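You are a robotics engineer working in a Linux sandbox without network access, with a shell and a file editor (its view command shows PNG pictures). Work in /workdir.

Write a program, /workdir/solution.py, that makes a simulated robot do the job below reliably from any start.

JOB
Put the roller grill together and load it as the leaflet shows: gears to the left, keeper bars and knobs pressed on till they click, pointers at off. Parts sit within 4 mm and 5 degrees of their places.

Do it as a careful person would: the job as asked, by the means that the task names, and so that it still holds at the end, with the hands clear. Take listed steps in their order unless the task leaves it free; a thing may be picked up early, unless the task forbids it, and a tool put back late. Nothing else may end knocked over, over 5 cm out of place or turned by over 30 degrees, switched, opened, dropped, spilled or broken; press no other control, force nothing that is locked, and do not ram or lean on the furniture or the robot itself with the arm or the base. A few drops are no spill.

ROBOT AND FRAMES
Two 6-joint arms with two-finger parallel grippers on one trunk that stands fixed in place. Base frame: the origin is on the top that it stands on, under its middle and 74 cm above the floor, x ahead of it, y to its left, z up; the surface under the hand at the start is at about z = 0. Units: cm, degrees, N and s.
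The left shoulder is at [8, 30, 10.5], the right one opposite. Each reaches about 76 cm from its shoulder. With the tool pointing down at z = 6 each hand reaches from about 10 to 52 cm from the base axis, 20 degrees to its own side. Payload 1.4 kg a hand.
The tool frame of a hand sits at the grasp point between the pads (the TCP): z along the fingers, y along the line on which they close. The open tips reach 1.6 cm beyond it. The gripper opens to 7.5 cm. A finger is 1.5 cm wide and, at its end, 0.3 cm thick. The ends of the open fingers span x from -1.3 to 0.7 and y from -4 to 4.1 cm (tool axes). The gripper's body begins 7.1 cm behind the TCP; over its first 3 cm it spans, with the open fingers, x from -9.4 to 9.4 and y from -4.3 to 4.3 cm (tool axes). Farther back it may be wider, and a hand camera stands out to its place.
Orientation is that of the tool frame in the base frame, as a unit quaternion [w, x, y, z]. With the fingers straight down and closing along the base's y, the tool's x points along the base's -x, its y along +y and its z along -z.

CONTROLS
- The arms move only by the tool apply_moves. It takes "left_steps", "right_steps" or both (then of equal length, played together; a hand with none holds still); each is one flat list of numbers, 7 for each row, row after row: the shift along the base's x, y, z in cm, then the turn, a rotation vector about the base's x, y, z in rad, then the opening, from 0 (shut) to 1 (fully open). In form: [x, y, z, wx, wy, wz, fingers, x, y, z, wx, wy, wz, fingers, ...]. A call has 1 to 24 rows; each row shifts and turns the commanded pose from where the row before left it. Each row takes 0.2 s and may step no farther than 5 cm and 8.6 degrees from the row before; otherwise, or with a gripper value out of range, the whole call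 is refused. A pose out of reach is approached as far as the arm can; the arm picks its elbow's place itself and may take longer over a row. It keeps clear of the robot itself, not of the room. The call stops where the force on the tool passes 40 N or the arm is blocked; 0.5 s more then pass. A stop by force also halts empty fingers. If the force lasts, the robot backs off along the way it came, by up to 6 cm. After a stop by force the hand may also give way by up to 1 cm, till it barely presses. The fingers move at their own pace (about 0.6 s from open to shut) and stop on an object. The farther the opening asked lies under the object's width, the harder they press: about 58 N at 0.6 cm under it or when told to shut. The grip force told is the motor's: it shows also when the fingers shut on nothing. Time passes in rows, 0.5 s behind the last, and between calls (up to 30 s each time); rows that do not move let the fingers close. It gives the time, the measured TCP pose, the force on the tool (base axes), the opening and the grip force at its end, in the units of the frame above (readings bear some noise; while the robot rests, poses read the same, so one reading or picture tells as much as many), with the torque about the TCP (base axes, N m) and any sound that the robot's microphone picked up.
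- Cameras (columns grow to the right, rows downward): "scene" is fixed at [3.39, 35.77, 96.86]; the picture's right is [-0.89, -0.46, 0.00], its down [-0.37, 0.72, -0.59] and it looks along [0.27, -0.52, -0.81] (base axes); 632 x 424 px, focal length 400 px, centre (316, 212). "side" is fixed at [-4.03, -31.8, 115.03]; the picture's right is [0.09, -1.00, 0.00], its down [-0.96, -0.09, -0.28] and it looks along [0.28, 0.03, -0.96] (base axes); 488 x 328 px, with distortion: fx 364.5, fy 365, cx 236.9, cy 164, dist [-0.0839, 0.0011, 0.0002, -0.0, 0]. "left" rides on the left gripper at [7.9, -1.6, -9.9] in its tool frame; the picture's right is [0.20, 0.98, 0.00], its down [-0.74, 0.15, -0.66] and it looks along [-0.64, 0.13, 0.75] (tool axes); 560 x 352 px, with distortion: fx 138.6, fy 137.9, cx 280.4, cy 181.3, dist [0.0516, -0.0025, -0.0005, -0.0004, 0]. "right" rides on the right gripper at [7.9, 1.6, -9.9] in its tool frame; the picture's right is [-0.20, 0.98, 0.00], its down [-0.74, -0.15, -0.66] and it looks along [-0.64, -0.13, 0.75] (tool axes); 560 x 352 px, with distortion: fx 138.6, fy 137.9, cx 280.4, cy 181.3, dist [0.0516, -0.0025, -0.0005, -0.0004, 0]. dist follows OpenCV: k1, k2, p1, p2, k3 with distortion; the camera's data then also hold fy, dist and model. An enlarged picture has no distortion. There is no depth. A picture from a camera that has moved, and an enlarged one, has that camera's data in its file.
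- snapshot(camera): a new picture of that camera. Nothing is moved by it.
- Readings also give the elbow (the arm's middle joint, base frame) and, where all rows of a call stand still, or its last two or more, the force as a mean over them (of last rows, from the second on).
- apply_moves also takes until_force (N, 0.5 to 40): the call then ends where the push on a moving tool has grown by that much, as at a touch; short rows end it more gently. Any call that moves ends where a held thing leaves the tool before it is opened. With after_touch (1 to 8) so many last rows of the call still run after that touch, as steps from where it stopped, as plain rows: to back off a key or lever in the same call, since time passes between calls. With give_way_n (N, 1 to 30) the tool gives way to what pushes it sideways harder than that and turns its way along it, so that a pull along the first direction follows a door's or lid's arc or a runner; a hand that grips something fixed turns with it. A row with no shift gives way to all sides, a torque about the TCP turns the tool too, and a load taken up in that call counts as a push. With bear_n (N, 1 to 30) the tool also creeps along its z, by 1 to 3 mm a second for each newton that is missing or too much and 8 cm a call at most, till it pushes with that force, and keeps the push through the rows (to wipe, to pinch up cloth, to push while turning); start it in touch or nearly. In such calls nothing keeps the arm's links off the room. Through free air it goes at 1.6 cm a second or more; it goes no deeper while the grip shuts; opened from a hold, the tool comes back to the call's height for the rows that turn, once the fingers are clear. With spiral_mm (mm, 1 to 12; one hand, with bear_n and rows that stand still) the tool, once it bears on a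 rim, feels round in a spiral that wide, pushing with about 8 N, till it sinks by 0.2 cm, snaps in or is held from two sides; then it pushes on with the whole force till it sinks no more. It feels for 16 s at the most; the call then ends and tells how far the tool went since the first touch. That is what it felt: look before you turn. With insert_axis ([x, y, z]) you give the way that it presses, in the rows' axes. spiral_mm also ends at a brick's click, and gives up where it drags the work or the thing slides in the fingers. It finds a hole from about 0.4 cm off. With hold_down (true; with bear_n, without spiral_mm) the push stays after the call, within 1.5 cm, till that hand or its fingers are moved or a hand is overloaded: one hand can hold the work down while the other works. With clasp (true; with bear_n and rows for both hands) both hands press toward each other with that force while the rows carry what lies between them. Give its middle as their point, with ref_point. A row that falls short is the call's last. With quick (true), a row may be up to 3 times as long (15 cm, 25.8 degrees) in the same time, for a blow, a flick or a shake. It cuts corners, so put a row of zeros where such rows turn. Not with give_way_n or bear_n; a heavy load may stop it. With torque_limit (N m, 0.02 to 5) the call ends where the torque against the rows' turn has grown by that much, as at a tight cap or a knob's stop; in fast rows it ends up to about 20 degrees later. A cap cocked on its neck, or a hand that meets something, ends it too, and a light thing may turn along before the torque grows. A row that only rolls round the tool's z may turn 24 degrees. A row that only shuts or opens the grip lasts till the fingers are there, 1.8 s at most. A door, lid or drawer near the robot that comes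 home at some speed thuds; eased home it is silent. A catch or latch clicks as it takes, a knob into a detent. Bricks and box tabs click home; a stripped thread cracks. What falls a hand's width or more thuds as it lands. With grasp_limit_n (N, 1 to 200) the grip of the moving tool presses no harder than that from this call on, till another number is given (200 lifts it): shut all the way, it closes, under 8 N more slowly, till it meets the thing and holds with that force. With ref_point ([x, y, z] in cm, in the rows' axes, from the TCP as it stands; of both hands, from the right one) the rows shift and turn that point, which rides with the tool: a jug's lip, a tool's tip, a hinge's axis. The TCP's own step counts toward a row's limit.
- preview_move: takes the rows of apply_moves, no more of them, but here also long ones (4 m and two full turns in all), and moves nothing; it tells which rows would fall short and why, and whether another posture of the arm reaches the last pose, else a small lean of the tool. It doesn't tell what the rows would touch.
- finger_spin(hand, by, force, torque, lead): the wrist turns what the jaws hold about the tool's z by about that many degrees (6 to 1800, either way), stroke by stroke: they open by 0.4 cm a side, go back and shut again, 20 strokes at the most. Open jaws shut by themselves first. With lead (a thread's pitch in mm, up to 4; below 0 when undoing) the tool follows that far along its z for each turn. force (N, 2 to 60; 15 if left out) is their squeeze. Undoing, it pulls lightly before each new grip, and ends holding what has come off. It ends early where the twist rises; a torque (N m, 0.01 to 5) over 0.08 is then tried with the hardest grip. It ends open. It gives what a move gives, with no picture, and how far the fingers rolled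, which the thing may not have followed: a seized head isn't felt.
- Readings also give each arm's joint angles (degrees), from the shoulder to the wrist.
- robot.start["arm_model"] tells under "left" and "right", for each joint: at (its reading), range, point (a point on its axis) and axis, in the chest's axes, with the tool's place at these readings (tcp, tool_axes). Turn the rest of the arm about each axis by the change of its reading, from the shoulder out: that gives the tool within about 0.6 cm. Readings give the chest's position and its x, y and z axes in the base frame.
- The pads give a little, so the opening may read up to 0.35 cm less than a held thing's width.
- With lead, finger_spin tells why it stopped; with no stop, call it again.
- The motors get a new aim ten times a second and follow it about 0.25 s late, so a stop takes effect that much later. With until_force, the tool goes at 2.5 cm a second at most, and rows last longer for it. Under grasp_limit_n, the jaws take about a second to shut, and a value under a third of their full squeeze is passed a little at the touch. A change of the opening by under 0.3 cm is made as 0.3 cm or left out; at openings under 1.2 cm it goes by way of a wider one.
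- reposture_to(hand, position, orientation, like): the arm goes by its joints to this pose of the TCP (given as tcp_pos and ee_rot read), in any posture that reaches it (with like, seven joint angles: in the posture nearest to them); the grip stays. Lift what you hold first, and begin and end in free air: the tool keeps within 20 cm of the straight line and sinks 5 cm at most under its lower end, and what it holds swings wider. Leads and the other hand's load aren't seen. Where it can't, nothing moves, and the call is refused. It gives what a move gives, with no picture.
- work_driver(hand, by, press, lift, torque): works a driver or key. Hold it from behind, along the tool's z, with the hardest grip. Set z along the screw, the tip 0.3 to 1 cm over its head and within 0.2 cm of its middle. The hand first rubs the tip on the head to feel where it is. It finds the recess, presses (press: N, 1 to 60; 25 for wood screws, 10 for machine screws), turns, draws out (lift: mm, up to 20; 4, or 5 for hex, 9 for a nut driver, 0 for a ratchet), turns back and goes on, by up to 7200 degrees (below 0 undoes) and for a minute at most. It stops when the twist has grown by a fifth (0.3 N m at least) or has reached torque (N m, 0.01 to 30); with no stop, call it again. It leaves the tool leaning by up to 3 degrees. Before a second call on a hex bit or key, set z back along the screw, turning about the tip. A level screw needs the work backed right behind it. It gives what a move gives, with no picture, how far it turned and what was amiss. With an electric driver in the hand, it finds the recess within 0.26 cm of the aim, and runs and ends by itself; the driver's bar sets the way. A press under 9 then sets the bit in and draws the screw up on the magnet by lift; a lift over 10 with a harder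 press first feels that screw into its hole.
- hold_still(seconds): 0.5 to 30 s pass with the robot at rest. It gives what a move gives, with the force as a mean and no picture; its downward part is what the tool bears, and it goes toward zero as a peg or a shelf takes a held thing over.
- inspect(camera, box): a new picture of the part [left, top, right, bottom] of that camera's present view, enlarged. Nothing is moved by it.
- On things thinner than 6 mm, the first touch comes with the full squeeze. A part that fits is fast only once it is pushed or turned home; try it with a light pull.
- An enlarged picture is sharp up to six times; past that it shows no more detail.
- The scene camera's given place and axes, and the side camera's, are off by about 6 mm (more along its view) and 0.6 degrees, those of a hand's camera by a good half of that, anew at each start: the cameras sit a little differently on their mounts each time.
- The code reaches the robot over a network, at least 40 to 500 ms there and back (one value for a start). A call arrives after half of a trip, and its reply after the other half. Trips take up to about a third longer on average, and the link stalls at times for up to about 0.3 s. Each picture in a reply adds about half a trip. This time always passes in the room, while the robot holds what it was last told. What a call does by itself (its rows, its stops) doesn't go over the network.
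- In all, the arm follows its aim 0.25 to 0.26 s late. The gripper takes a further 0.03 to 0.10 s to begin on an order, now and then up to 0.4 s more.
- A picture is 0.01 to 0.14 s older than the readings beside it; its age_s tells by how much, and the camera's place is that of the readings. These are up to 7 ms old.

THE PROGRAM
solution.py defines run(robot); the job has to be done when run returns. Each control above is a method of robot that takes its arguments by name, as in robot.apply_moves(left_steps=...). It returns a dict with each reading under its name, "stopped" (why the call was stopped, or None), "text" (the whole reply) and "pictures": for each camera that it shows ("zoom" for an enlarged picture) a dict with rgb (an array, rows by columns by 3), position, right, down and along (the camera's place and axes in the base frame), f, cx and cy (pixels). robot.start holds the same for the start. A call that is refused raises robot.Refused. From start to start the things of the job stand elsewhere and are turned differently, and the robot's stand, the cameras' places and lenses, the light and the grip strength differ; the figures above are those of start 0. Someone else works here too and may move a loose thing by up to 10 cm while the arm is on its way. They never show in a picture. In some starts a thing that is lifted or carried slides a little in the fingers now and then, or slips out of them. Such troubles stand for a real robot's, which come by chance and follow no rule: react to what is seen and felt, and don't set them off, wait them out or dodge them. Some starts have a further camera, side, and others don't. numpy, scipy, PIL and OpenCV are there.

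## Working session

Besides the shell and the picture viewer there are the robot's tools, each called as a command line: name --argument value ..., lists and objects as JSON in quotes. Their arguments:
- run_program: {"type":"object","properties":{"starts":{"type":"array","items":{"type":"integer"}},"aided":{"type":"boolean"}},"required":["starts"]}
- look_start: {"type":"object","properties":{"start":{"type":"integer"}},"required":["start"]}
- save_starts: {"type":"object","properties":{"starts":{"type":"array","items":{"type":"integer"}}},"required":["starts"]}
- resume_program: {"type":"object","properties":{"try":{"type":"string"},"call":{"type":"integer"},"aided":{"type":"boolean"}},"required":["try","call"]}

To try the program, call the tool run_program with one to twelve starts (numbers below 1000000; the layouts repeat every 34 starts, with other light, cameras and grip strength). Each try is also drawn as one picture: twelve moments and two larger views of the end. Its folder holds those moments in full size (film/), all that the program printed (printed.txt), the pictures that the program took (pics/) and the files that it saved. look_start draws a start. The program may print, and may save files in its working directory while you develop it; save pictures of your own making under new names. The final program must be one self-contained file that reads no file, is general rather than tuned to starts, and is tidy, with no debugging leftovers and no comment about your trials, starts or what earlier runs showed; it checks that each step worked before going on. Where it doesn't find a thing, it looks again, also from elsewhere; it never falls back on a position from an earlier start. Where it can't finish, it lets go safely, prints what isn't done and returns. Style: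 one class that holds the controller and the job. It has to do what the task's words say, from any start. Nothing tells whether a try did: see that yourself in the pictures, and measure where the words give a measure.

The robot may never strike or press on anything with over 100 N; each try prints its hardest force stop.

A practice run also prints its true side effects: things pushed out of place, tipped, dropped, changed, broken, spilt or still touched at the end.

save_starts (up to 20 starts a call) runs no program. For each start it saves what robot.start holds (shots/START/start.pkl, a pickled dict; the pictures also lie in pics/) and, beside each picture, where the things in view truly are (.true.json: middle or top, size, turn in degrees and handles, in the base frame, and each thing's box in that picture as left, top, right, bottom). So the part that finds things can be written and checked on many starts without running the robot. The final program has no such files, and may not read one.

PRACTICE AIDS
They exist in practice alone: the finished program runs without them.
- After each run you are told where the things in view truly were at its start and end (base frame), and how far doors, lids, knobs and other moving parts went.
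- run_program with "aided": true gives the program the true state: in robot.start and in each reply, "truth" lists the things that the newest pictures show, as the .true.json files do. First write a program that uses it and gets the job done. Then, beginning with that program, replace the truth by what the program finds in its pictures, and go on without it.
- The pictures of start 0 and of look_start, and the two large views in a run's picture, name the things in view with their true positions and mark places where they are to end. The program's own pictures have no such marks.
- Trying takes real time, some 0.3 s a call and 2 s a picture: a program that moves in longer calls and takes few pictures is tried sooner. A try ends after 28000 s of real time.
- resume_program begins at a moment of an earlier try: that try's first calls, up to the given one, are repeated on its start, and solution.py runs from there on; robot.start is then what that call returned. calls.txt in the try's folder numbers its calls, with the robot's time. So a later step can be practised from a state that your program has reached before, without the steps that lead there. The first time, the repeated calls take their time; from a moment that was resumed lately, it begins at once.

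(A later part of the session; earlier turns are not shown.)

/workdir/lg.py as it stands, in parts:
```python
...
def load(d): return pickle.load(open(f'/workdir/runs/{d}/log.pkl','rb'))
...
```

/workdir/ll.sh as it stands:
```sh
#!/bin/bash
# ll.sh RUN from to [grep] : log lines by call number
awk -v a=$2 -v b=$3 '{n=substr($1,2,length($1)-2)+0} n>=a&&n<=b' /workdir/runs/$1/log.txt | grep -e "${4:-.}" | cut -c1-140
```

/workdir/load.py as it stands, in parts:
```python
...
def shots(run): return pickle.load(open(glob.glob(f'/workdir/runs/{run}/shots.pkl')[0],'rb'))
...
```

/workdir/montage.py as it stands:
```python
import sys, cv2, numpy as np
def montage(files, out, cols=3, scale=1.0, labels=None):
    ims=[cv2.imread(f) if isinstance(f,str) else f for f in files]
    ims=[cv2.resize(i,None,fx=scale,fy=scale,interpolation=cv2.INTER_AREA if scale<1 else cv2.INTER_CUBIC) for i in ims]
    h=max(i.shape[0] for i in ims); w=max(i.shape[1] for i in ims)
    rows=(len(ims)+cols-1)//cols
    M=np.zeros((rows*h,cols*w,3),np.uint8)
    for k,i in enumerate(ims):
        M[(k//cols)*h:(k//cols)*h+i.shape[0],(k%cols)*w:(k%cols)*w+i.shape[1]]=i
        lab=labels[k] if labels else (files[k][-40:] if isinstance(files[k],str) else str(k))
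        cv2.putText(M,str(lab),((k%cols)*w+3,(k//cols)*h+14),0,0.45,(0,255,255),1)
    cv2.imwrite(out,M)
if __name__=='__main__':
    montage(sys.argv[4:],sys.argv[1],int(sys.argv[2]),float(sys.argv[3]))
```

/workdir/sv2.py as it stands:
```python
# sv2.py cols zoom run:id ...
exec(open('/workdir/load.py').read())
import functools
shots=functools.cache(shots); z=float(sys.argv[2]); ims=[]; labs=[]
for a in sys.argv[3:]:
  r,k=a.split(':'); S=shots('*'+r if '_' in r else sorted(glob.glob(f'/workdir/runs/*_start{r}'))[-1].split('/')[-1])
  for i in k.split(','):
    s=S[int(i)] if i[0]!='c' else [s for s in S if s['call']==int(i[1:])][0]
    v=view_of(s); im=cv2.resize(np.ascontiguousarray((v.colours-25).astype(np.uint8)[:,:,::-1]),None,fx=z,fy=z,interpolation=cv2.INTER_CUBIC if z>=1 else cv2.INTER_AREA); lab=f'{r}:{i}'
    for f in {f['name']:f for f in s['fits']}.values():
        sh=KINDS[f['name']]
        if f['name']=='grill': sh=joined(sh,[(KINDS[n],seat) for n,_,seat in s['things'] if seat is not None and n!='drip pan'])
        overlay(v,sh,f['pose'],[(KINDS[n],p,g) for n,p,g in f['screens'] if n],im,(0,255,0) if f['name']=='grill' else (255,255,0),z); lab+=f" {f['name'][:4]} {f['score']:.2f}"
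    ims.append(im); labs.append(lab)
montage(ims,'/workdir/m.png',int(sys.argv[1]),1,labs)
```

run_program --starts '[1,2,3,5,6,7,8,10,13,17]'

```text
start 1: the program ran to its end; ended at 1195 s after 758 calls; force stops 0; side effects: none; picture: runs/030_start1/film.png
truly, at the start (base frame, cm): roller grill middle [34.4, 1.0, 5.6], turned -96.0 degrees; drip pan middle [33.0, -26.1, 1.2], turned -87.0 degrees; steel roller middle [22.0, 38.0, 1.4], turned 76.0 degrees; steel roller middle [31.1, 32.4, 2.7], turned -88.0 degrees; steel roller middle [35.9, 32.6, 2.7], turned -88.0 degrees; steel roller middle [40.7, 32.8, 2.7], turned -88.0 degrees; steel roller middle [45.5, 33.0, 2.7], turned -88.0 degrees; bratwurst middle [53.9, -22.4, 2.1], turned -5.0 degrees; bratwurst middle [53.5, -26.8, 2.1], turned -5.0 degrees; bratwurst middle [54.3, -46.6, 1.1], turned 179.0 degrees; bratwurst middle [27.0, -51.9, 1.1], turned -22.0 degrees; keeper bar middle [33.6, -39.9, 0.7], turned -93.0 degrees; dial knob middle [55.8, 35.0, 1.0], turned -147.0 degrees; keeper bar middle [32.5, -44.4, 0.7], turned -90.0 degrees; dial knob middle [63.5, 35.8, 1.0], turned 92.0 degrees; roller rest middle [35.9, 32.6, 1.4], turned -88.0 degrees
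truly, at the end (base frame, cm): roller grill middle [34.4, 1.0, 5.6], turned -96.0 degrees; drip pan middle [33.2, -2.6, 2.4], turned -97.0 degrees; steel roller middle [41.2, -3.5, 7.8], turned -96.0 degrees; steel roller middle [34.0, -2.9, 7.8], turned -97.0 degrees; steel roller middle [37.6, -3.2, 7.8], turned -96.0 degrees; steel roller middle [30.4, -2.4, 7.8], turned -97.0 degrees; steel roller middle [26.8, -2.1, 7.8], turned -96.0 degrees; bratwurst middle [28.6, -2.2, 9.3], turned 84.0 degrees; bratwurst middle [35.8, -3.0, 9.4], turned 84.0 degrees; bratwurst middle [32.2, -2.6, 9.3], turned -97.0 degrees; bratwurst middle [39.3, -3.6, 9.3], turned 84.0 degrees; keeper bar middle [32.8, -13.0, 10.7], turned -97.0 degrees; dial knob middle [41.0, 11.4, 11.0], turned -97.0 degrees; keeper bar middle [35.1, 7.5, 10.7], turned 84.0 degrees; dial knob middle [31.5, 12.4, 11.0], turned -96.0 degrees; roller rest middle [35.9, 32.6, 1.4], turned -88.0 degrees

start 2: the program ran to its end; ended at 1503 s after 919 calls; force stops 0; side effects: none; picture: runs/030_start2/film.png
truly, at the start (base frame, cm): roller grill middle [37.1, 0.0, 5.6], turned -95.0 degrees; drip pan middle [27.0, -28.1, 1.2], turned -90.0 degrees; steel roller middle [25.5, 33.8, 2.7], turned -89.0 degrees; steel roller middle [30.3, 33.8, 2.7], turned -89.0 degrees; steel roller middle [35.1, 33.9, 2.7], turned -89.0 degrees; steel roller middle [39.9, 33.9, 2.7], turned -89.0 degrees; steel roller middle [44.7, 34.0, 2.7], turned -89.0 degrees; bratwurst middle [52.4, -25.1, 2.1], turned -4.0 degrees; bratwurst middle [65.0, -28.0, 1.1], turned -77.0 degrees; bratwurst middle [52.1, -47.8, 1.1], turned -142.0 degrees; bratwurst middle [51.4, -38.2, 2.1], turned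 -4.0 degrees; keeper bar middle [32.5, -39.8, 0.7], turned -90.0 degrees; dial knob middle [54.4, 42.0, 1.0], turned -93.0 degrees; keeper bar middle [33.1, -51.1, 0.7], turned -58.0 degrees; dial knob middle [62.8, 39.5, 1.0], turned -157.0 degrees; roller rest middle [35.1, 33.9, 1.4], turned -89.0 degrees
truly, at the end (base frame, cm): roller grill middle [37.1, 0.0, 5.6], turned -95.0 degrees; drip pan middle [36.1, -3.7, 2.4], turned -94.0 degrees; steel roller middle [36.8, -3.9, 7.8], turned -95.0 degrees; steel roller middle [29.6, -3.3, 7.8], turned -95.0 degrees; steel roller middle [44.0, -4.4, 7.8], turned -95.0 degrees; steel roller middle [40.3, -4.1, 7.8], turned -95.0 degrees; steel roller middle [33.2, -3.7, 7.8], turned -95.0 degrees; bratwurst middle [35.0, -3.8, 9.3], turned 85.0 degrees; bratwurst middle [31.4, -3.4, 9.3], turned -95.0 degrees; bratwurst middle [38.6, -3.8, 9.4], turned -95.0 degrees; bratwurst middle [42.2, -4.4, 9.3], turned 85.0 degrees; keeper bar middle [36.0, -14.1, 10.7], turned -95.0 degrees; dial knob middle [43.4, 10.5, 11.0], turned -95.0 degrees; keeper bar middle [37.7, 6.5, 10.7], turned -95.0 degrees; dial knob middle [33.8, 11.3, 11.0], turned -98.0 degrees; roller rest middle [35.0, 33.9, 1.4], turned -89.0 degrees

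start 3: the program ran to its end; ended at 1418 s after 987 calls; force stops 0; side effects: none; picture: runs/030_start3/film.png
truly, at the start (base frame, cm): roller grill middle [35.7, -18.5, 5.6], turned -91.0 degrees; drip pan middle [18.7, -46.8, 1.2], turned -90.0 degrees; steel roller middle [17.0, 5.0, 1.4], turned 100.0 degrees; steel roller middle [31.2, 13.4, 2.7], turned -81.0 degrees; steel roller middle [36.0, 14.2, 2.7], turned -81.0 degrees; steel roller middle [40.7, 14.9, 2.7], turned -81.0 degrees; steel roller middle [45.5, 15.7, 2.7], turned -81.0 degrees; bratwurst middle [61.9, -42.3, 1.6], turned -179.0 degrees; bratwurst middle [55.0, -67.4, 1.1], turned -41.0 degrees; bratwurst middle [51.5, -51.0, 2.1], turned -3.0 degrees; bratwurst middle [51.3, -55.4, 2.1], turned -3.0 degrees; keeper bar middle [32.3, -62.8, 0.7], turned -92.0 degrees; dial knob middle [55.4, 10.3, 1.0], turned -98.0 degrees; keeper bar middle [29.8, -71.9, 0.7], turned -119.0 degrees; dial knob middle [64.7, 13.9, 1.0], turned -76.0 degrees; roller rest middle [36.0, 14.2, 1.4], turned -81.0 degrees
truly, at the end (base frame, cm): roller grill middle [35.7, -18.5, 5.6], turned -91.0 degrees; drip pan middle [34.9, -22.3, 2.4], turned -91.0 degrees; steel roller middle [42.9, -22.5, 7.8], turned -91.0 degrees; steel roller middle [39.2, -22.3, 7.8], turned -91.0 degrees; steel roller middle [35.6, -22.2, 7.8], turned -91.0 degrees; steel roller middle [32.1, -22.0, 7.8], turned -91.0 degrees; steel roller middle [28.4, -22.0, 7.8], turned -91.0 degrees; bratwurst middle [30.2, -22.3, 9.3], turned 89.0 degrees; bratwurst middle [33.8, -22.3, 9.4], turned 89.0 degrees; bratwurst middle [41.0, -22.3, 9.3], turned 89.0 degrees; bratwurst middle [37.4, -22.4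, 9.4], turned 89.0 degrees; keeper bar middle [35.8, -12.0, 10.7], turned -91.0 degrees; dial knob middle [41.3, -7.6, 11.0], turned -91.0 degrees; keeper bar middle [35.5, -32.6, 10.7], turned -91.0 degrees; dial knob middle [31.7, -7.4, 11.0], turned -93.0 degrees; sausage board middle [51.6, -48.9, 1.1], turned -3.0 degrees

start 5: the program ran to its end; ended at 1102 s after 784 calls; force stops 0; side effects: none; picture: runs/030_start5/film.png
truly, at the start (base frame, cm): roller grill middle [39.2, -9.4, 5.6], turned -92.0 degrees; drip pan middle [29.0, -37.4, 1.2], turned -97.0 degrees; steel roller middle [13.3, 15.1, 1.4], turned 101.0 degrees; steel roller middle [29.2, 20.3, 2.7], turned -73.0 degrees; steel roller middle [33.8, 21.6, 2.7], turned -73.0 degrees; steel roller middle [38.4, 23.0, 2.7], turned -73.0 degrees; steel roller middle [43.0, 24.4, 2.7], turned -73.0 degrees; bratwurst middle [51.9, -32.1, 2.1], turned 1.0 degrees; bratwurst middle [52.0, -36.5, 2.1], turned 1.0 degrees; bratwurst middle [52.1, -40.9, 2.1], turned 1.0 degrees; bratwurst middle [65.5, -48.1, 1.1], turned -56.0 degrees; keeper bar middle [32.3, -51.5, 0.7], turned -91.0 degrees; dial knob middle [56.3, 20.0, 1.0], turned -71.0 degrees; keeper bar middle [21.3, -59.4, 0.7], turned 66.0 degrees; dial knob middle [62.3, 29.8, 1.0], turned 73.0 degrees; roller rest middle [33.8, 21.6, 1.4], turned -73.0 degrees
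truly, at the end (base frame, cm): roller grill middle [39.2, -9.4, 5.6], turned -92.0 degrees; drip pan middle [38.2, -13.4, 2.4], turned -92.0 degrees; steel roller middle [31.8, -13.0, 7.8], turned -92.0 degrees; steel roller middle [46.3, -13.4, 7.8], turned -92.0 degrees; steel roller middle [42.6, -13.1, 7.8], turned -92.0 degrees; steel roller middle [39.1, -13.0, 7.8], turned -92.0 degrees; steel roller middle [35.5, -13.1, 7.8], turned -92.0 degrees; bratwurst middle [37.3, -13.1, 9.4], turned 88.0 degrees; bratwurst middle [40.9, -13.2, 9.4], turned 88.0 degrees; bratwurst middle [44.5, -13.4, 9.3], turned 88.0 degrees; bratwurst middle [33.7, -13.0, 9.3], turned 88.0 degrees; keeper bar middle [39.3, -2.9, 10.7], turned -92.0 degrees; dial knob middle [44.9, 1.5, 11.0], turned -91.0 degrees; keeper bar middle [38.8, -23.5, 10.7], turned 88.0 degrees; dial knob middle [35.3, 1.7, 11.0], turned -88.0 degrees; sausage board middle [52.0, -39.3, 1.1], turned 1.0 degrees

start 6: the program ran to its end; ended at 1245 s after 706 calls; force stops 0; side effects: none; picture: runs/030_start6/film.png
truly, at the start (base frame, cm): roller grill middle [39.6, -10.5, 5.6], turned -89.0 degrees; drip pan middle [31.6, -36.8, 1.2], turned -90.0 degrees; steel roller middle [8.0, 11.9, 1.4], turned 171.0 degrees; steel roller middle [23.1, 19.1, 2.7], turned -93.0 degrees; steel roller middle [27.9, 18.9, 2.7], turned -93.0 degrees; steel roller middle [32.7, 18.7, 2.7], turned -93.0 degrees; steel roller middle [37.5, 18.4, 2.7], turned -93.0 degrees; bratwurst middle [50.9, -33.2, 2.1], turned 10.0 degrees; bratwurst middle [51.7, -37.5, 2.1], turned 10.0 degrees; bratwurst middle [65.9, -46.8, 1.1], turned -60.0 degrees; bratwurst middle [45.0, -59.4,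 1.1], turned 121.0 degrees; keeper bar middle [32.5, -49.8, 0.7], turned -90.0 degrees; dial knob middle [51.1, 18.4, 1.0], turned -73.0 degrees; keeper bar middle [26.9, -57.6, 0.7], turned -85.0 degrees; dial knob middle [56.6, 24.6, 1.0], turned -56.0 degrees; roller rest middle [27.9, 18.9, 1.4], turned -93.0 degrees
truly, at the end (base frame, cm): roller grill middle [39.6, -10.5, 5.6], turned -89.0 degrees; drip pan middle [39.0, -14.3, 2.4], turned -89.0 degrees; steel roller middle [46.9, -14.3, 7.8], turned -89.0 degrees; steel roller middle [43.2, -14.3, 7.8], turned -89.0 degrees; steel roller middle [39.7, -14.4, 7.8], turned -89.0 degrees; steel roller middle [36.1, -14.1, 7.8], turned -89.0 degrees; steel roller middle [32.4, -14.4, 7.8], turned -89.0 degrees; bratwurst middle [37.9, -14.4, 9.3], turned 91.0 degrees; bratwurst middle [45.1, -14.3, 9.3], turned 91.0 degrees; bratwurst middle [34.2, -14.4, 9.3], turned 91.0 degrees; bratwurst middle [41.5, -14.3, 9.4], turned -89.0 degrees; keeper bar middle [39.5, -4.0, 10.7], turned -89.0 degrees; dial knob middle [44.8, 0.6, 11.0], turned -89.0 degrees; keeper bar middle [39.8, -24.6, 10.7], turned -89.0 degrees; dial knob middle [35.2, 0.4, 11.0], turned -89.0 degrees; sausage board middle [52.1, -39.8, 1.1], turned 10.0 degrees

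start 7: the program ran to its end; ended at 1834 s after 1054 calls; force stops 0; side effects: none; picture: runs/030_start7/film.png
truly, at the start (base frame, cm): roller grill middle [35.2, 2.3, 5.6], turned -91.0 degrees; drip pan middle [25.2, -26.8, 1.2], turned -90.0 degrees; steel roller middle [19.0, 37.1, 2.7], turned -114.0 degrees; steel roller middle [23.4, 35.2, 2.7], turned -114.0 degrees; steel roller middle [27.8, 33.3, 2.7], turned -114.0 degrees; steel roller middle [32.2, 31.3, 2.7], turned -114.0 degrees; steel roller middle [36.6, 29.4, 2.7], turned -114.0 degrees; bratwurst middle [46.6, -25.3, 2.1], turned -3.0 degrees; bratwurst middle [51.1, -43.5, 1.4], turned -31.0 degrees; bratwurst middle [46.1, -34.1, 2.1], turned -3.0 degrees; bratwurst middle [59.7, -28.6, 1.1], turned -93.0 degrees; keeper bar middle [27.5, -39.8, 0.7], turned -90.0 degrees; dial knob middle [54.5, 31.4, 1.0], turned -99.0 degrees; keeper bar middle [28.7, -51.1, 0.7], turned 142.0 degrees; dial knob middle [60.4, 39.9, 1.0], turned 69.0 degrees; sausage board middle [46.2, -31.9, 1.1], turned -3.0 degrees
truly, at the end (base frame, cm): roller grill middle [35.2, 2.3, 5.6], turned -91.0 degrees; drip pan middle [34.3, -1.7, 2.4], turned -92.0 degrees; steel roller middle [27.9, -1.5, 7.8], turned -91.0 degrees; steel roller middle [31.5, -1.2, 7.8], turned -91.0 degrees; steel roller middle [42.3, -1.6, 7.8], turned -91.0 degrees; steel roller middle [35.1, -1.5, 7.8], turned -91.0 degrees; steel roller middle [38.7, -1.7, 7.8], turned -91.0 degrees; bratwurst middle [36.8, -1.6, 9.4], turned 89.0 degrees; bratwurst middle [40.5, -1.8, 9.3], turned 89.0 degrees; bratwurst middle [33.3, -1.5, 9.4], turned 89.0 degrees; bratwurst middle [29.7, -1.6, 9.3],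 turned -91.0 degrees; keeper bar middle [34.9, -11.8, 10.7], turned -91.0 degrees; dial knob middle [40.8, 13.2, 11.0], turned -90.0 degrees; keeper bar middle [35.3, 8.8, 10.7], turned -91.0 degrees; dial knob middle [31.2, 13.4, 11.0], turned -91.0 degrees; roller rest middle [27.7, 33.3, 1.4], turned -113.0 degrees

start 8: the program ran to its end; ended at 1223 s after 866 calls; force stops 0; side effects: none; picture: runs/030_start8/film.png
truly, at the start (base frame, cm): roller grill middle [29.4, -5.8, 5.6], turned 172.0 degrees; drip pan middle [21.9, -33.1, 1.2], turned -178.0 degrees; steel roller middle [19.5, 21.2, 2.7], turned -94.0 degrees; steel roller middle [24.3, 20.8, 2.7], turned -94.0 degrees; steel roller middle [29.1, 20.5, 2.7], turned -94.0 degrees; steel roller middle [33.9, 20.2, 2.7], turned -94.0 degrees; steel roller middle [38.6, 19.8, 2.7], turned -94.0 degrees; bratwurst middle [64.4, -27.5, 1.1], turned -8.0 degrees; bratwurst middle [53.7, -39.5, 2.1], turned -2.0 degrees; bratwurst middle [58.6, -59.0, 1.1], turned -175.0 degrees; bratwurst middle [53.4, -48.3, 2.1], turned -2.0 degrees; keeper bar middle [17.3, -47.2, 0.7], turned 90.0 degrees; dial knob middle [52.1, 29.4, 1.0], turned 39.0 degrees; keeper bar middle [30.3, -58.5, 0.7], turned -114.0 degrees; dial knob middle [59.7, 25.4, 1.0], turned 81.0 degrees; roller rest middle [29.1, 20.5, 1.4], turned -94.0 degrees
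truly, at the end (base frame, cm): roller grill middle [29.4, -5.8, 5.6], turned 172.0 degrees; drip pan middle [25.6, -4.3, 2.4], turned 172.0 degrees; steel roller middle [26.8, 1.9, 7.8], turned 172.0 degrees; steel roller middle [26.3, -1.7, 7.8], turned 172.0 degrees; steel roller middle [25.7, -5.2, 7.8], turned 172.0 degrees; steel roller middle [25.3, -8.8, 7.8], turned 172.0 degrees; steel roller middle [24.7, -12.4, 7.8], turned 172.0 degrees; bratwurst middle [26.4, 0.1, 9.4], turned -8.0 degrees; bratwurst middle [24.6, -10.5, 9.3], turned -8.0 degrees; bratwurst middle [25.8, -3.4, 9.4], turned 172.0 degrees; bratwurst middle [25.2, -6.9, 9.3], turned -8.0 degrees; keeper bar middle [15.5, -3.7, 10.7], turned 172.0 degrees; dial knob middle [39.5, -12.7, 11.0], turned 172.0 degrees; keeper bar middle [35.8, -6.7, 10.7], turned -8.0 degrees; dial knob middle [40.9, -3.2, 11.0], turned 174.0 degrees

start 10: the program ran to its end; ended at 1424 s after 893 calls; force stops 0; side effects: none; picture: runs/030_start10/film.png
truly, at the start (base frame, cm): roller grill middle [35.5, 1.4, 5.6], turned -98.0 degrees; drip pan middle [29.0, -25.8, 1.2], turned -90.0 degrees; steel roller middle [19.5, 20.2, 1.4], turned 88.0 degrees; steel roller middle [32.3, 32.3, 2.7], turned -94.0 degrees; steel roller middle [37.1, 32.0, 2.7], turned -94.0 degrees; steel roller middle [41.9, 31.6, 2.7], turned -94.0 degrees; steel roller middle [46.6, 31.2, 2.7], turned -94.0 degrees; bratwurst middle [55.3, -21.6, 2.1], turned -5.0 degrees; bratwurst middle [38.6, -47.8, 1.1], turned -91.0 degrees; bratwurst middle [54.4, -30.4, 2.1], turned -5.0 degrees; bratwurst middle [55.8, -47.1, 1.1], turned -160.0 degrees; keeper bar middle [32.4, -38.4, 0.7], turned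 -91.0 degrees; dial knob middle [56.7, 29.0, 1.0], turned 92.0 degrees; keeper bar middle [22.8, -45.9, 0.7], turned 82.0 degrees; dial knob middle [60.4, 36.0, 1.0], turned -179.0 degrees; roller rest middle [37.1, 32.0, 1.4], turned -94.0 degrees
truly, at the end (base frame, cm): roller grill middle [35.5, 1.4, 5.6], turned -98.0 degrees; drip pan middle [34.3, -2.3, 2.4], turned -97.0 degrees; steel roller middle [27.8, -1.6, 7.8], turned -98.0 degrees; steel roller middle [38.6, -2.9, 7.8], turned -98.0 degrees; steel roller middle [42.2, -3.1, 7.8], turned -98.0 degrees; steel roller middle [35.0, -2.4, 7.8], turned -98.0 degrees; steel roller middle [31.5, -2.1, 7.8], turned -98.0 degrees; bratwurst middle [29.6, -1.8, 9.3], turned 82.0 degrees; bratwurst middle [40.4, -3.2, 9.3], turned 82.0 degrees; bratwurst middle [36.8, -2.7, 9.4], turned 82.0 degrees; bratwurst middle [33.2, -2.4, 9.4], turned -98.0 degrees; keeper bar middle [33.7, -12.6, 10.7], turned -97.0 degrees; dial knob middle [32.8, 12.9, 11.0], turned -97.0 degrees; keeper bar middle [36.4, 7.8, 10.7], turned -98.0 degrees; dial knob middle [42.3, 11.6, 11.0], turned -94.0 degrees; roller rest middle [37.1, 31.9, 1.4], turned -94.0 degrees

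start 13: the program ran to its end; ended at 1306 s after 815 calls; force stops 0; side effects: none; picture: runs/030_start13/film.png
truly, at the start (base frame, cm): roller grill middle [36.7, -10.2, 5.6], turned -90.0 degrees; drip pan middle [32.8, -37.0, 1.2], turned -91.0 degrees; steel roller middle [21.4, 23.7, 2.7], turned -91.0 degrees; steel roller middle [26.2, 23.6, 2.7], turned -91.0 degrees; steel roller middle [31.0, 23.5, 2.7], turned -91.0 degrees; steel roller middle [35.8, 23.5, 2.7], turned -91.0 degrees; steel roller middle [40.6, 23.4, 2.7], turned -91.0 degrees; bratwurst middle [52.5, -33.9, 2.1], turned 0.0 degrees; bratwurst middle [52.5, -38.3, 2.1], turned 0.0 degrees; bratwurst middle [52.5, -42.7, 2.1], turned 0.0 degrees; bratwurst middle [60.1, -57.5, 1.1], turned -16.0 degrees; keeper bar middle [20.8, -49.6, 0.7], turned -92.0 degrees; dial knob middle [63.4, 26.9, 1.0], turned 140.0 degrees; keeper bar middle [18.3, -55.9, 0.7], turned 83.0 degrees; dial knob middle [47.5, 38.4, 1.0], turned -106.0 degrees; roller rest middle [31.0, 23.5, 1.4], turned -91.0 degrees
truly, at the end (base frame, cm): roller grill middle [36.7, -10.2, 5.6], turned -90.0 degrees; drip pan middle [36.0, -14.0, 2.4], turned -90.0 degrees; steel roller middle [43.9, -13.9, 7.8], turned -90.0 degrees; steel roller middle [40.3, -13.9, 7.8], turned -90.0 degrees; steel roller middle [33.1, -14.0, 7.8], turned -90.0 degrees; steel roller middle [36.7, -14.0, 7.8], turned -90.0 degrees; steel roller middle [29.4, -13.8, 7.8], turned -90.0 degrees; bratwurst middle [42.1, -13.9, 9.4], turned 90.0 degrees; bratwurst middle [38.4, -13.9, 9.3], turned 90.0 degrees; bratwurst middle [34.9, -14.0, 9.4], turned 90.0 degrees; bratwurst middle [31.2, -13.8, 9.3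], turned 90.0 degrees; keeper bar middle [36.7, -3.7, 10.7], turned -90.0 degrees; dial knob middle [32.5, 0.8, 11.0], turned -90.0 degrees; keeper bar middle [36.6, -24.3, 10.7], turned 89.0 degrees; dial knob middle [42.1, 0.8, 11.0], turned -90.0 degrees; roller rest middle [31.0, 23.5, 1.4], turned -91.0 degrees

start 17: the program ran to its end; ended at 1151 s after 742 calls; force stops 0; side effects: none; picture: runs/030_start17/film.png
truly, at the start (base frame, cm): roller grill middle [34.5, 0.0, 5.6], turned -88.0 degrees; drip pan middle [29.5, -27.1, 1.2], turned -90.0 degrees; steel roller middle [20.1, 31.2, 1.4], turned 77.0 degrees; steel roller middle [32.3, 33.5, 2.7], turned -86.0 degrees; steel roller middle [37.1, 33.9, 2.7], turned -86.0 degrees; steel roller middle [41.9, 34.2, 2.7], turned -86.0 degrees; steel roller middle [46.7, 34.6, 2.7], turned -86.0 degrees; bratwurst middle [55.1, -22.1, 2.1], turned 0.0 degrees; bratwurst middle [61.6, -44.4, 1.1], turned -135.0 degrees; bratwurst middle [55.1, -30.9, 2.1], turned 0.0 degrees; bratwurst middle [38.9, -53.2, 1.1], turned 148.0 degrees; keeper bar middle [31.9, -39.8, 0.7], turned -96.0 degrees; dial knob middle [53.7, 30.3, 1.0], turned 52.0 degrees; keeper bar middle [32.5, -44.4, 0.7], turned -90.0 degrees; dial knob middle [55.9, 44.6, 1.0], turned -39.0 degrees; roller rest middle [37.1, 33.9, 1.4], turned -86.0 degrees
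truly, at the end (base frame, cm): roller grill middle [34.5, 0.0, 5.6], turned -88.0 degrees; drip pan middle [33.8, -3.8, 2.4], turned -88.0 degrees; steel roller middle [27.4, -4.2, 7.8], turned -88.0 degrees; steel roller middle [34.6, -3.9, 7.8], turned -88.0 degrees; steel roller middle [41.9, -3.6, 7.8], turned -88.0 degrees; steel roller middle [38.3, -3.7, 7.8], turned -88.0 degrees; steel roller middle [31.1, -4.1, 7.8], turned -88.0 degrees; bratwurst middle [32.8, -4.0, 9.4], turned 92.0 degrees; bratwurst middle [29.2, -4.1, 9.3], turned -88.0 degrees; bratwurst middle [36.4, -3.7, 9.3], turned 92.0 degrees; bratwurst middle [40.1, -3.7, 9.3], turned -88.0 degrees; keeper bar middle [35.0, -14.1, 10.7], turned -88.0 degrees; dial knob middle [29.8, 10.8, 11.0], turned -88.0 degrees; keeper bar middle [34.2, 6.5, 10.7], turned -88.0 degrees; dial knob middle [39.4, 11.2, 11.0], turned -88.0 degrees; roller rest middle [37.1, 33.9, 1.4], turned -86.0 degrees
```

```bash
cd /workdir; ls runs/030_start1 runs/030_start1/film | head -40; for s in 1 2 3 5 6 7 8 10 13 17; do echo == $s $(grep -c "survey v" runs/030_start$s/log.txt) $(grep END runs/030_start$s/log.txt); grep -h "SETBACK\|STOP\|NOTALL\|pop\|GRILL moved\|thud" runs/030_start$s/log.txt | sed 's/SETBACK in//' | cut -c1-130; done
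```

```text
runs/030_start1:
calls.txt
film
film.png
log.txt
pics
printed.txt
prof.out
shots.pkl
solution.py

runs/030_start1/film:
00_0s.png
01_46s.png
02_91s.png
03_140s.png
04_202s.png
05_288s.png
06_395s.png
07_545s.png
08_748s.png
09_876s.png
10_1027s.png
11_1195s.png
== 1 13 [758] END 1194.80 cpu 159.16
[524] STOP stopped in row 14 (left hand): the held thing left the tool; the commanded pose is now the measured one
[524]  bring : the knob slipped out of the fingers @ lay_down steer steer slide drive send
[529] GRILL moved [0.02 0.19 -0.14 0.2 0.2 0]
== 2 20 [919] END 1503.00 cpu 193.88
[154] STOP stopped in row 6 (right hand): the held thing left the tool; the commanded pose is now the measured one
[154]  bring : the drip pan slipped out of the fingers @ lay_down hover travel drive send
[164] GRILL moved [-0.1 0.21 0 0 0 -0.2]
[428]  bring : it can't be found @ approach plan plan
[437] GRILL moved [-0.26 -0.09 -0.31 -0.2 0.5 0.3]
[499]  bring : the keeper bar isn't where it was seen @ pick sight_loose sight_loose
[504] GRILL moved [-0.4 -0 -0.22 -0 0.6 0.5]
[544] TEXT heard: pop
[577] TEXT heard: pop
[741] STOP stopped in row 8 (right hand): the held thing left the tool; the commanded pose is now the measured one
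[741]  mount : the bratwurst slipped out of the fingers @ mount hover travel drive send
[745] GRILL moved [-0.22 -0.06 -0.14 0.2 0.1 0.5]
[745]  bring : the bratwurst slipped out of the fingers @ 
[751] GRILL moved [0.24 0.02 0 0 0 -0.3]
== 3 15 [987] END 1417.60 cpu 195.30
[459]  mount : the keeper bar can't be lined up @ mount line_up
[466] GRILL moved [-0.25 -0.21 -0.16 -0.1 0.1 0.1]
[466]  mount : the hand can't get the keeper bar to its place @ mount
[471] GRILL moved [-0.1 0.17 0 0 0 0]
[471]  mount : the hand can't get the keeper bar to its place @ mount
[474] GRILL moved [-0.04 0.21 0 0 0 -0]
[474]  bring : the hand can't get the keeper bar to its place @ mount mount
[488] GRILL moved [-0.03 -0.19 0 0 0 0.3]
[536] TEXT heard: pop
[576] TEXT heard: pop
[850]  mount : the bratwurst doesn't go into its place @ mount
[858] GRILL moved [-0 -0.13 0.02 0.1 -0.2 -0.2]
[878]  mount : the bratwurst doesn't go into its place @ mount
[887] GRILL moved [-0.06 0.13 -0.01 0.3 -0.4 -0.1]
[929]  check_seat : the bratwurst doesn't sit in its place @ check_seat
[934]  check_seat : the bratwurst doesn't sit in its place @ check_seat
[937] GRILL moved [-0.19 -0.01 -0.09 -0.1 0 0.3]
[941]  check_seat : the bratwurst doesn't sit in its place @ check_seat
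[945]  check_seat : the bratwurst doesn't sit in its place @ check_seat
[945]  bring : the bratwurst doesn't sit in its place @ confirm check_seat check_seat
[948] GRILL moved [-0.04 -0.04 -0.07 0.1 -0 -0.1]
== 5 8 [784] END 1102.20 cpu 161.60
[589]  check_seat : the knob doesn't sit in its place @ check_seat
[696] STOP stopped in row 7 (right hand): the held thing left the tool; the commanded pose is now the measured one
[696]  bring : the bratwurst slipped out of the fingers @ pick lift drive send
[702] GRILL moved [-0.28 0.04 -0.2 0 -0.3 0.1]
== 6 4 [706] END 1245.10 cpu 125.50
[423] TEXT heard: pop
== 7 14 [1054] END 1833.60 cpu 239.70
[154]  bring : the drip pan isn't where it was seen @ pick sight_loose sight_loose
[161] GRILL moved [0.09 -0.18 0 0 0 -0.4]
[225]  mount : the drip pan hangs up @ mount line_up guide
[234] GRILL moved [-0.16 0.05 -0.15 0.1 -0.1 -0.2]
[452]  mount : the roller doesn't go into its place @ mount
[461] GRILL moved [-0.4 -0.16 -0.11 -0.5 0.5 0.8]
[676]  mount : the keeper bar didn't click @ mount press
[684] GRILL moved [-0.03 -0.19 -0.22 -0 0.1 -0.2]
== 8 11 [866] END 1223.00 cpu 204.55
[455]  mount : the keeper bar can't be lined up @ mount line_up
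[463] GRILL moved [0.08 -0.01 -0.05 0.4 0.4 -0.1]
[828]  hover : there is no free way for the right arm @ travel
== 10 9 [893] END 1424.40 cpu 210.96
[374]  check_seat : the roller doesn't sit in its place @ check_seat
[429]  bring : the fingers missed the keeper bar @ pick
[436] GRILL moved [0.02 0.27 0.05 0.7 0.2 -0.8]
[520]  bring : no hand gets at the knob @ approach
[524] GRILL moved [-0.15 0.44 0.12 0.6 0.1 -0.6]
[578]  mount : the knob can't be lined up @ mount line_up
[587] GRILL moved [-0.14 -0.13 -0.04 0.4 1 0]
[656]  check_seat : the knob doesn't sit in its place @ check_seat
[661]  check_seat : the knob doesn't sit in its place @ check_seat
[664] GRILL moved [-0.14 0 -0.06 0.1 0.3 -0.1]
== 13 9 [815] END 1305.40 cpu 177.66
[239]  mount : the roller doesn't go into its place @ mount
[247] GRILL moved [-0.15 -0.17 0.11 -0.5 -0.2 -0.4]
[449] TEXT heard: pop
[487] TEXT heard: pop
[506]  bring : the knob isn't where it was seen @ pick sight_loose sight_loose
[515] GRILL moved [-0.5 0.35 0.04 0.1 0.3 -0.3]
== 17 5 [742] END 1150.90 cpu 148.43
[438]  bring : the knob isn't where it was seen @ pick sight_loose sight_loose
[446] GRILL moved [-0.09 0.53 -0 0.1 0 -0.9]
```

```bash
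cd /workdir && echo 2; ./ll.sh 030_start2 490 512 "first\| v[0-9]* k\|PLAN\|FOUND" | cut -c1-135; echo 7; ./ll.sh 030_start7 140 175 "first\| v[0-9]* d\|PLAN"; echo 13;  ./ll.sh 030_start13 492 526 "first\| v[0-9]* k\|PLAN"; echo 17; ./ll.sh 030_start17 425 460 "first\| v[0-9]* k\|PLAN"; echo 10;  ./ll.sh 030_start10 415 445 "first\| v[0-9]* k\|PLAN\|fingers"; ./ll.sh 030_start10 480 540 "first\| v[0-9]* kn\|PLAN"
```

```text
2
[490] PLAN keeper bar right 1.72 [32.4 -40.1 0.6 91]
[497]  v101 first [0.83] [0.2 0.24 0.04 0 0 -0.5]
[499]  v102 keeper 0.15/1.00 [0.07 0.01 -0.01 0.1 0.2 0.2]
[507] FOUND knob[54.6 42.1 1 -93]0.83 keep[32.9 -51.5 0.6 122]0.84 keep[32.9 -30.8 0.5 88]0.83 brat[51.9 -48.1 1.2 39]0.86 brat[51.5 -3
[507] PLAN keeper bar right 1.52 [32.9 -51.5 0.6 122]
[511]  v105 first [0.83] [0.1 0.29 -0.09 0 0 -0.7]
7
[142] PLAN drip pan right 1.52 [24.7 -25.2 1.2 90]
[148]  v34 first [0.83, 0.84] [-0.49 -0.04 -0.24 0 0 -0.1]
[148] PLAN drip pan right 1.29 [24.7 -25.7 0.9 90]
[152]  v35 first [0.84, 0.83] [0.19 0.03 -0 0 0 -0]
[154]  v36 drip p 0.32/0.91 [0.37 0.79 -0.24 -0.5 -0.5 -0.6]
[167] PLAN drip pan right 3.57 [21.8 -23.9 1.1 90]
[171]  v39 first [0.83] [-0.2 -0.19 0.14 0 0 0.6]
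[173]  v40 drip p 0.82/0.90 [0.02 -0.02 -0.12 0.9 0.5 -0.2]
13
[493]  v105 keeper 0.77/0.77 [-0.05 -0.09 -0.01 -0.4 0.1 -0.3]
[493] PLAN knob left 0.95 [48 38.5 1 -113]
[500]  v106 first [0.82, 0.81, 0.81, 0.66, 0.67, 0.66, 0.82] [-0.14 -0.29 -0.12 0 0 5.4]
[500] PLAN knob left 0.94 [47.8 38.7 0.9 -107]
[504]  v107 first [0.82, 0.8, 0.67, 0.68, 0.66, 0.67, 0.66, 0.79, 0.81] [-0.29 -0.11 0.05 0 0 1]
[506]  v108 knob 0.23/1.00 [-0.31 0.22 0.08 0.1 0.2 -1.8]
[523] PLAN knob left 0.94 [41.6 38.2 1 -69]
17
[427]  v93 keeper 0.77/0.73 [-0.14 -0.12 0.14 -0.9 0.4 -0.6]
[427] PLAN knob left 0.52 [53.2 30.4 1 49]
[435]  v94 first [0.78, 0.78, 0.69, 0.76, 0.78] [-0.22 0.26 0.08 0 0 2.2]
[438]  v95 knob 0.25/1.00 [-0.21 0.12 0.16 0.1 0 -0.7]
[454] PLAN knob left 0.53 [55.4 44.7 1 -40]
[459]  v98 first [0.67, 0.66, 0.68, 0.7, 0.7, 0.69, 0.7, 0.84, 0.84] [-0.34 0.2 0.04 0 0 0.9]
10
[415]  v91 keeper 0.66/0.50 [0.02 0.02 -0.01 0 0 -0.5]
[415] PLAN keeper bar right 0.28 [31.4 -38.7 0.5 88]
[420]  v92 first [0.83] [-0.32 -0.43 -0.09 0 0 0.2]
[420] PLAN keeper bar right 0.28 [31.8 -39.1 0.4 88]
[424]  v93 first [0.83] [0.03 -0.02 -0.01 0 0 0.1]
[426]  v94 keeper 0.83/1.00 [0 0.09 -0.09 0.8 0.7 -0.1]
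[429]   fingers 0.00 -> 0.00 44.00
[429] SETBACK in bring : the fingers missed the keeper bar @ pick
[430]   fingers 1.00 -> 0.99 0.10
[442] PLAN keeper bar right 0.67 [27.8 -34.5 0.4 84]
[486]  v105 first [0.79, 0.8, 0.8, 0.8, 0.67, 0.68, 0.69, 0.79] [-0.01 0.04 -0.34 0 0 14.2]
[486] PLAN knob left 2.07 [60.5 36 0.6 -178]
[492]  v106 first [0.77, 0.77, 0.67, 0.68, 0.79, 0.76] [-0.19 0.11 -0.09 0 0 -6.1]
[492] PLAN knob left 2.56 [60.7 35.9 0.5 176]
[496]  v107 first [0.68, 0.7, 0.71, 0.7, 0.71, 0.69, 0.68, 0.69, 0.81] [0.22 -0.43 0.03 0 0 5.8]
[496] PLAN knob left 2.15 [60.6 36.3 0.6 -178]
[500]  v108 first [0.77, 0.77, 0.73, 0.78, 0.76] [-0.39 0.51 0.01 0 0 -4.6]
[500] PLAN knob left 2.55 [61 35.8 0.6 177]
[504]  v109 first [0.66, 0.67, 0.67, 0.69, 0.68, 0.68, 0.67, 0.73, 0.77] [0.3 -0.62 -0.16 0 0 5]
[504] PLAN knob left 2.19 [60.7 36.4 0.4 -178]
[508]  v110 first [0.8, 0.8, 0.79, 0.66, 0.68, 0.69, 0.67, 0.78, 0.78] [0.1 0.61 0.19 0 0 0.7]
[508] PLAN knob left 2.01 [60.6 35.8 0.6 -177]
[512]  v111 first [0.78, 0.78, 0.82, 0.78] [-0.07 -0.01 -0.08 0 0 -5.6]
[512] PLAN knob left 2.52 [60.7 35.8 0.5 177]
[516]  v112 first [0.79, 0.67, 0.7, 0.68, 0.71, 0.69, 0.69, 0.66, 0.77] [-0.07 -0.65 -0.09 0 0 5.7]
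[516] PLAN knob left 2.17 [60.8 36.5 0.4 -177]
[520]  v113 first [0.79, 0.79, 0.79, 0.67, 0.79, 0.78] [0.21 0.69 0.23 0 0 -0.3]
[527] PLAN knob left 2.49 [60.9 36.3 0.7 -178]
[531]  v116 first [0.67, 0.67, 0.69, 0.69, 0.72, 0.7, 0.68, 0.77, 0.79] [0.28 -0.05 -0.22 0 0 0.9]
[534]  v117 knob 0.80/1.00 [0.01 0.07 0.05 -0.6 -0.4 -0.5]
```

```bash
cd /workdir && ./ll.sh 030_start3 415 467 "seat\|PLAN\|SETB\|fingers\|MOUNT" | cut -c1-100; echo; ./ll.sh 030_start8 415 456 "seat\|PLAN\|SETB\|MOUNT" | cut -c1-100; echo; ./ll.sh 030_start10 535 580 "seat\|PLAN\|SETB\|MOUNT\|steer" | cut -c1-100
```

```text
[422]   fingers 0.00 -> 1.52 52.40
[424] MOUNT
[428]  seat [-0.16 0.15 6.78 0.9 3.7 0.3]
[431]  seat [-0.03 0.02 2.08 0.6 -1.5 0]
[434]  seat [-0.2 -0.05 1.45 0.6 0.7 0.6]
[439]  seat [-0.21 -0.03 1.37 0.2 1 0]
[444]  seat [-0.27 -0.03 1.39 0.7 0.5 0.3]
[449]  seat [-0.24 -0.05 1.31 0.5 0.5 -0.3]
[454]  seat [-0.25 -0.04 1.36 1.1 0 0.7]
[459]  seat [-0.25 0.01 1.41 0.6 0.7 -0.3]
[459] SETBACK in mount : the keeper bar can't be lined up @ mount line_up
[466] MOUNT
[466] SETBACK in mount : the hand can't get the keeper bar to its place @ mount

[419] MOUNT
[423]  seat [-0.08 -0.45 5.85 0.7 1.4 -0.2]
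[425]  seat [0.18 -0.04 2.42 -0.1 -1 0.3]
[432]  seat [-0.27 -0.01 1.09 0.2 2.1 -0.4]
[436]  seat [0.2 -0.12 1.31 0.5 0.1 0.1]
[441]  seat [0.16 0.07 1.5 1.2 -2.2 0.1]
[445]  seat [-0.29 -0.03 1.14 -0.7 2.3 -0]
[450]  seat [0.12 -0.19 1.73 -1 -1.5 0.4]
[455]  seat [-0.3 -0.05 1.17 -0.4 1.9 -0.2]
[455] SETBACK in mount : the keeper bar can't be lined up @ mount line_up

[535]   steer 1/0.2 [0.11 0.03 -0.11 0.8 -0.4 -0.6] z 3.36 F [0 0 1]
[538]   steer 3/0.15 [0.24 -0.01 0.29 -0.5 1 0] z 1.26 F [4 2 0]
[541] MOUNT
[545]  seat [0.54 -0.13 6.18 0.5 0.5 -3.9]
[546]   steer 1/0.25 [-0.06 0.02 0.02 0.4 0.2 0.1] z 13.59 F [-0 0 1]
[548]  seat [0.09 -0.05 2.15 0.9 0.9 -0.8]
[550]   steer 2/0.13 [-0.19 -0.14 -0.2 0.2 1.5 0] z 12.94 F [-1 0 1]
[552]   steer 2/0.09 [0.02 0.04 -0.07 0.2 -0.4 -0.2] z 12.64 F [-1 0 2]
[554]  seat [0.17 -0.05 1.07 -0.7 -0.8 5]
[557]   steer 3/0.09 [-0.02 0.08 0.05 0.3 -0.1 0.1] z 12.86 F [2 -2 1]
[559]  seat [-0.03 0.12 1.3 0.6 -0.3 -4.1]
[561]   steer 2/0.09 [0.05 0.02 0.02 0.5 -0.2 0.3] z 12.84 F [-1 0 -2]
[563]  seat [-0.2 0.07 1.32 1 0.5 -7.3]
[567]   steer 4/0.09 [0 -0.03 -0.14 -0.1 0.1 0] z 12.64 F [-0 -0 -1]
[569]  seat [0.04 -0 1.18 -0.1 0.4 7.4]
[573]   steer 4/0.09 [0 0.01 0.06 0.3 -0.3 -0.3] z 12.78 F [2 -2 1]
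[575]  seat [0.27 -0.2 1.3 -0.6 -0.9 4.9]
[576]   steer 1/0.09 [0.01 -0.03 -0.03 -0.2 0 0.3] z 12.68 F [2 -3 2]
[578]  seat [-0.11 0.09 1.18 0.7 0.6 -12]
[578] SETBACK in mount : the knob can't be lined up @ mount line_up
```

```bash
cd /workdir && ./ll.sh 030_start3 408 450 "seat\|PLAN\|SETB\|steer\| v[0-9]" | cut -c1-100; echo; ./ll.sh 030_start8 423 456 "seat\|steer\| v[0-9]" | cut -c1-100; python - <<'E'
exec(open('/workdir/load.py').read())
for r,cs in(('030_start3',(434,439,444)),('030_start8',(432,436,441,445,450,455))):
    for s in shots(r):
        if s['call'] in cs: print(r,s['call'],s['arm'],np.degrees(s['readings']),s['hand'][:3,3])
E
```

```text
[408]  v92 roller 0.68/0.40 [-0.09 -0 -0.02 -0 0.5 0.2]
[408]  v92 grill 0.74/0.33 [-0.02 0.05 -0.02 -0 0.1 0.1]
[408]  seat [-0.11 -0.07 0.05 -0 -0.1 0.1]
[411]  v93 grill 0.71/0.64 [0.15 -0.01 0.08 -0 0.3 -0.2]
[411]  v93 roller 0.73/0.58 [0.01 -0.04 0.11 0.1 -0.1 0.2]
[411] PLAN keeper bar right 0.39 [32.6 -63.2 0.6 88]
[415]  v94 first [0.82, 0.85] [0.15 0.15 0.2 0 0 -0.2]
[416]   steer 1/0.4 [0.16 0.13 -0.06 -0.2 0.2 0.2] z 5.58 F [0 -1 2]
[417]  v95 keeper 0.84/1.00 [0.14 -0.17 -0.06 0.2 0.5 0.2]
[418]   steer 1/0.2 [0.05 0.12 0.06 -2.2 0.5 0.1] z 3.68 F [0 -0 1]
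[421]   steer 3/0.15 [-0.05 -0.08 -0 0.4 -0.1 0.1] z 2.01 F [2 -3 0]
[424]  v96 keeper 0.78/0.48 [0.02 -0.17 0.2 -0 1.3 0.7]
[428]  v97 keeper 0.73/0.48 [-0.26 -0.07 0.76 1.7 1.9 1.3]
[428]  v97 grill 0.80/0.60 [0.01 -0.01 0.03 0.3 -0.1 0]
[428]  seat [-0.16 0.15 6.78 0.9 3.7 0.3]
[430]   steer 2/0.25 [-0.03 0 -0.05 0.2 -0.1 0.2] z 13.23 F [2 1 0]
[431]  v98 keeper 0.73/0.47 [-0.23 0 -0 0.4 0.6 1.2]
[431]  v98 grill 0.80/0.51 [0.03 -0 0.1 -0 0.1 0.2]
[431]  seat [-0.03 0.02 2.08 0.6 -1.5 0]
[433]   steer 2/0.09 [-0.04 0.03 -0 0.2 -0.1 0.3] z 12.51 F [3 5 -1]
[434]  v99 keeper 0.73/0.46 [-0.25 -0 0.15 0.6 1.5 1.2]
[434]  v99 grill 0.80/0.48 [0.12 0.08 0.04 0.2 0.1 -0.3]
[434]  seat [-0.2 -0.05 1.45 0.6 0.7 0.6]
[438]   steer 4/0.09 [-0.14 -0.05 -0.01 0.5 0.4 0.2] z 12.40 F [2 1 1]
[439]  v100 keeper 0.74/0.46 [-0.21 -0.02 0 -0.3 1.9 0.9]
[439]  v100 grill 0.79/0.49 [0.14 -0.05 -0.01 -0 -0.2 -0.1]
[439]  seat [-0.21 -0.03 1.37 0.2 1 0]
[443]   steer 4/0.09 [-0.17 -0.05 -0.08 0.2 0.7 -0.1] z 12.30 F [-1 4 1]
[444]  v101 keeper 0.73/0.46 [-0.25 0.01 0.06 0.4 1.7 1.1]
[444]  v101 grill 0.80/0.48 [0.07 -0.04 -0.05 -0.1 -0.1 -0.1]
[444]  seat [-0.27 -0.03 1.39 0.7 0.5 0.3]
[448]   steer 4/0.09 [-0.31 -0.04 0.04 0.8 0.4 -0] z 12.29 F [1 4 2]
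[449]  v102 keeper 0.75/0.45 [-0.19 -0.01 -0.07 -0.3 1.6 0.9]
[449]  v102 grill 0.80/0.49 [0.02 -0.01 0.02 -0 -0.1 -0]
[449]  seat [-0.24 -0.05 1.31 0.5 0.5 -0.3]

[423]  v98 keeper 0.72/0.51 [-0.07 -0.08 -0.48 0.4 1.8 0.4]
[423]  v98 grill 0.71/0.73 [-0.07 0.1 0.02 -0.3 -0.6 0.4]
[423]  seat [-0.08 -0.45 5.85 0.7 1.4 -0.2]
[424]   steer 1/0.25 [-0.06 0.04 0.08 0.1 0.2 -0.1] z 14.70 F [3 2 1]
[425]  v99 keeper 0.69/0.52 [0.01 0.02 0.13 -0.3 0.4 0.6]
[425]  v99 grill 0.71/0.46 [-0.14 0.03 0.06 -0.2 -0.1 -0.3]
[425]  seat [0.18 -0.04 2.42 -0.1 -1 0.3]
[427]   steer 2/0.13 [-0.08 -0.03 -0.09 0.6 -1.4 0.2] z 14.10 F [2 2 0]
[431]   steer 4/0.09 [0.03 -0.06 -0.03 0 0.1 -0] z 13.61 F [3 2 -0]
[432]  v100 keeper 0.71/0.52 [-0.1 -0.07 -0.25 0.2 2.4 0.4]
[432]  v100 grill 0.70/0.44 [0.18 -0.09 -0.02 0 0 0.2]
[432]  seat [-0.27 -0.01 1.09 0.2 2.1 -0.4]
[435]   steer 3/0.09 [0.03 0.01 0.06 0.1 0 0] z 13.93 F [-2 -1 -2]
[436]  v101 keeper 0.70/0.52 [-0.12 0 -0.09 0.4 2.4 0.3]
[436]  v101 grill 0.74/0.41 [-0.17 0.11 0.02 0 -0.1 -0.2]
[436]  seat [0.2 -0.12 1.31 0.5 0.1 0.1]
[440]   steer 4/0.09 [-0.02 0 -0.07 1 0.3 -0.1] z 13.91 F [-3 -2 -2]
[441]  v102 keeper 0.67/0.53 [-0.02 0.1 0.23 0.3 0.1 0.2]
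[441]  v102 grill 0.73/0.40 [-0.15 0.02 -0.02 0.1 0.3 -0.2]
[441]  seat [0.16 0.07 1.5 1.2 -2.2 0.1]
[444]   steer 3/0.09 [0.04 -0.05 -0.02 -0.1 -0.2 -0] z 13.69 F [2 1 1]
[445]  v103 keeper 0.72/0.52 [-0.11 -0.11 -0.16 -0.8 2.5 0.4]
[445]  v103 grill 0.70/0.44 [0.26 -0.15 0.03 -0.2 -0.1 0.1]
[445]  seat [-0.29 -0.03 1.14 -0.7 2.3 -0]
[449]   steer 4/0.09 [-0.14 -0.1 0.13 -0.4 0.2 0.3] z 14.04 F [-2 -0 -2]
[450]  v104 keeper 0.68/0.52 [-0.03 0.04 0.19 -0.4 0.9 0.6]
[450]  v104 grill 0.71/0.44 [-0.21 0.16 -0.06 0.2 0.1 0]
[450]  seat [0.12 -0.19 1.73 -1 -1.5 0.4]
[454]   steer 4/0.09 [-0.11 -0.11 0.05 -0.7 0.6 0.1] z 13.73 F [3 2 0]
[455]  v105 keeper 0.67/0.52 [-0.11 -0.04 -0.2 0.4 2.3 0.5]
[455]  v105 grill 0.70/0.48 [0.09 -0.08 0.02 0 0.1 0.1]
[455]  seat [-0.3 -0.05 1.17 -0.4 1.9 -0.2]
030_start3 434 right [31.2 17.1 -5.7 74.  -5.2 30.6] [ 34.08 -11.96  12.51]
030_start3 439 right [31.2 17.3 -5.7 74.1 -5.4 30.9] [ 34.08 -12.    12.4 ]
030_start3 444 right [31.3 17.4 -5.6 74.1 -5.7 31.1] [ 34.06 -12.03  12.3 ]
030_start8 432 right [ 33.6  19.6 -11.8  74.3  12.8 -47.3] [36.3  -9.01 13.61]
030_start8 436 right [ 33.1  20.8 -14.2  77.1  14.4 -48. ] [36.09 -9.01 13.93]
030_start8 441 right [ 33.   21.1 -14.6  77.3  13.9 -48. ] [36.27 -9.15 13.91]
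030_start8 445 right [ 33.2  18.7 -10.7  73.3  13.5 -47.7] [36.33 -9.08 13.69]
030_start8 450 right [ 32.8  20.7 -14.3  76.8  14.8 -48.2] [36.28 -8.99 14.04]
030_start8 455 right [ 33.3  19.2 -11.5  73.9  13.1 -47.6] [36.41 -9.08 13.73]
```

```bash
cd /workdir && python sv2.py 2 1.35 030_start3:96,101 030_start8:100,102; grep -h "cal " runs/030_start3/log.txt runs/030_start8/log.txt | cut -c1-120; grep -h "finger [0-9]" runs/030_start3/log.txt | cut -c1-100
```

```text
[54] cal [0.21 0.92 -0.18 1.58 0.91 2.03] [0.04 -0.11 0.05] [0.32 -0.02 0.2]
[54] cal [-0.04 -0.13 0.08 -0.79 0.82 1.66] [-0.28 0.11 0.41] [-0.02 -0.22 0.1]
[51] cal [1.15 1.07 -0.61 2.8 -0.05 4.81] [-0.23 0.25 0.19] [0.99 -0.44 -0.11]
[51] cal [-0.38 0.34 -0.47 -2.23 -0.1 0.62] [0.12 0.21 -0.53] [-0.73 0.03 0.08]
[7]  v0 finger 0.59/0.50 [0.01 -0.01 -0.09 -0.1 0.4 0.4]
[11]  v2 finger 0.62/0.51 [0 -0.01 0.01 0 0.2 -0.1]
[34]  v8 finger 0.57/0.58 [0.3 0.37 -0.23 -0.2 0.4 -0.1]
[40]  v10 finger 0.52/0.50 [-0.01 0.01 0.01 0.1 0 0.1]
```

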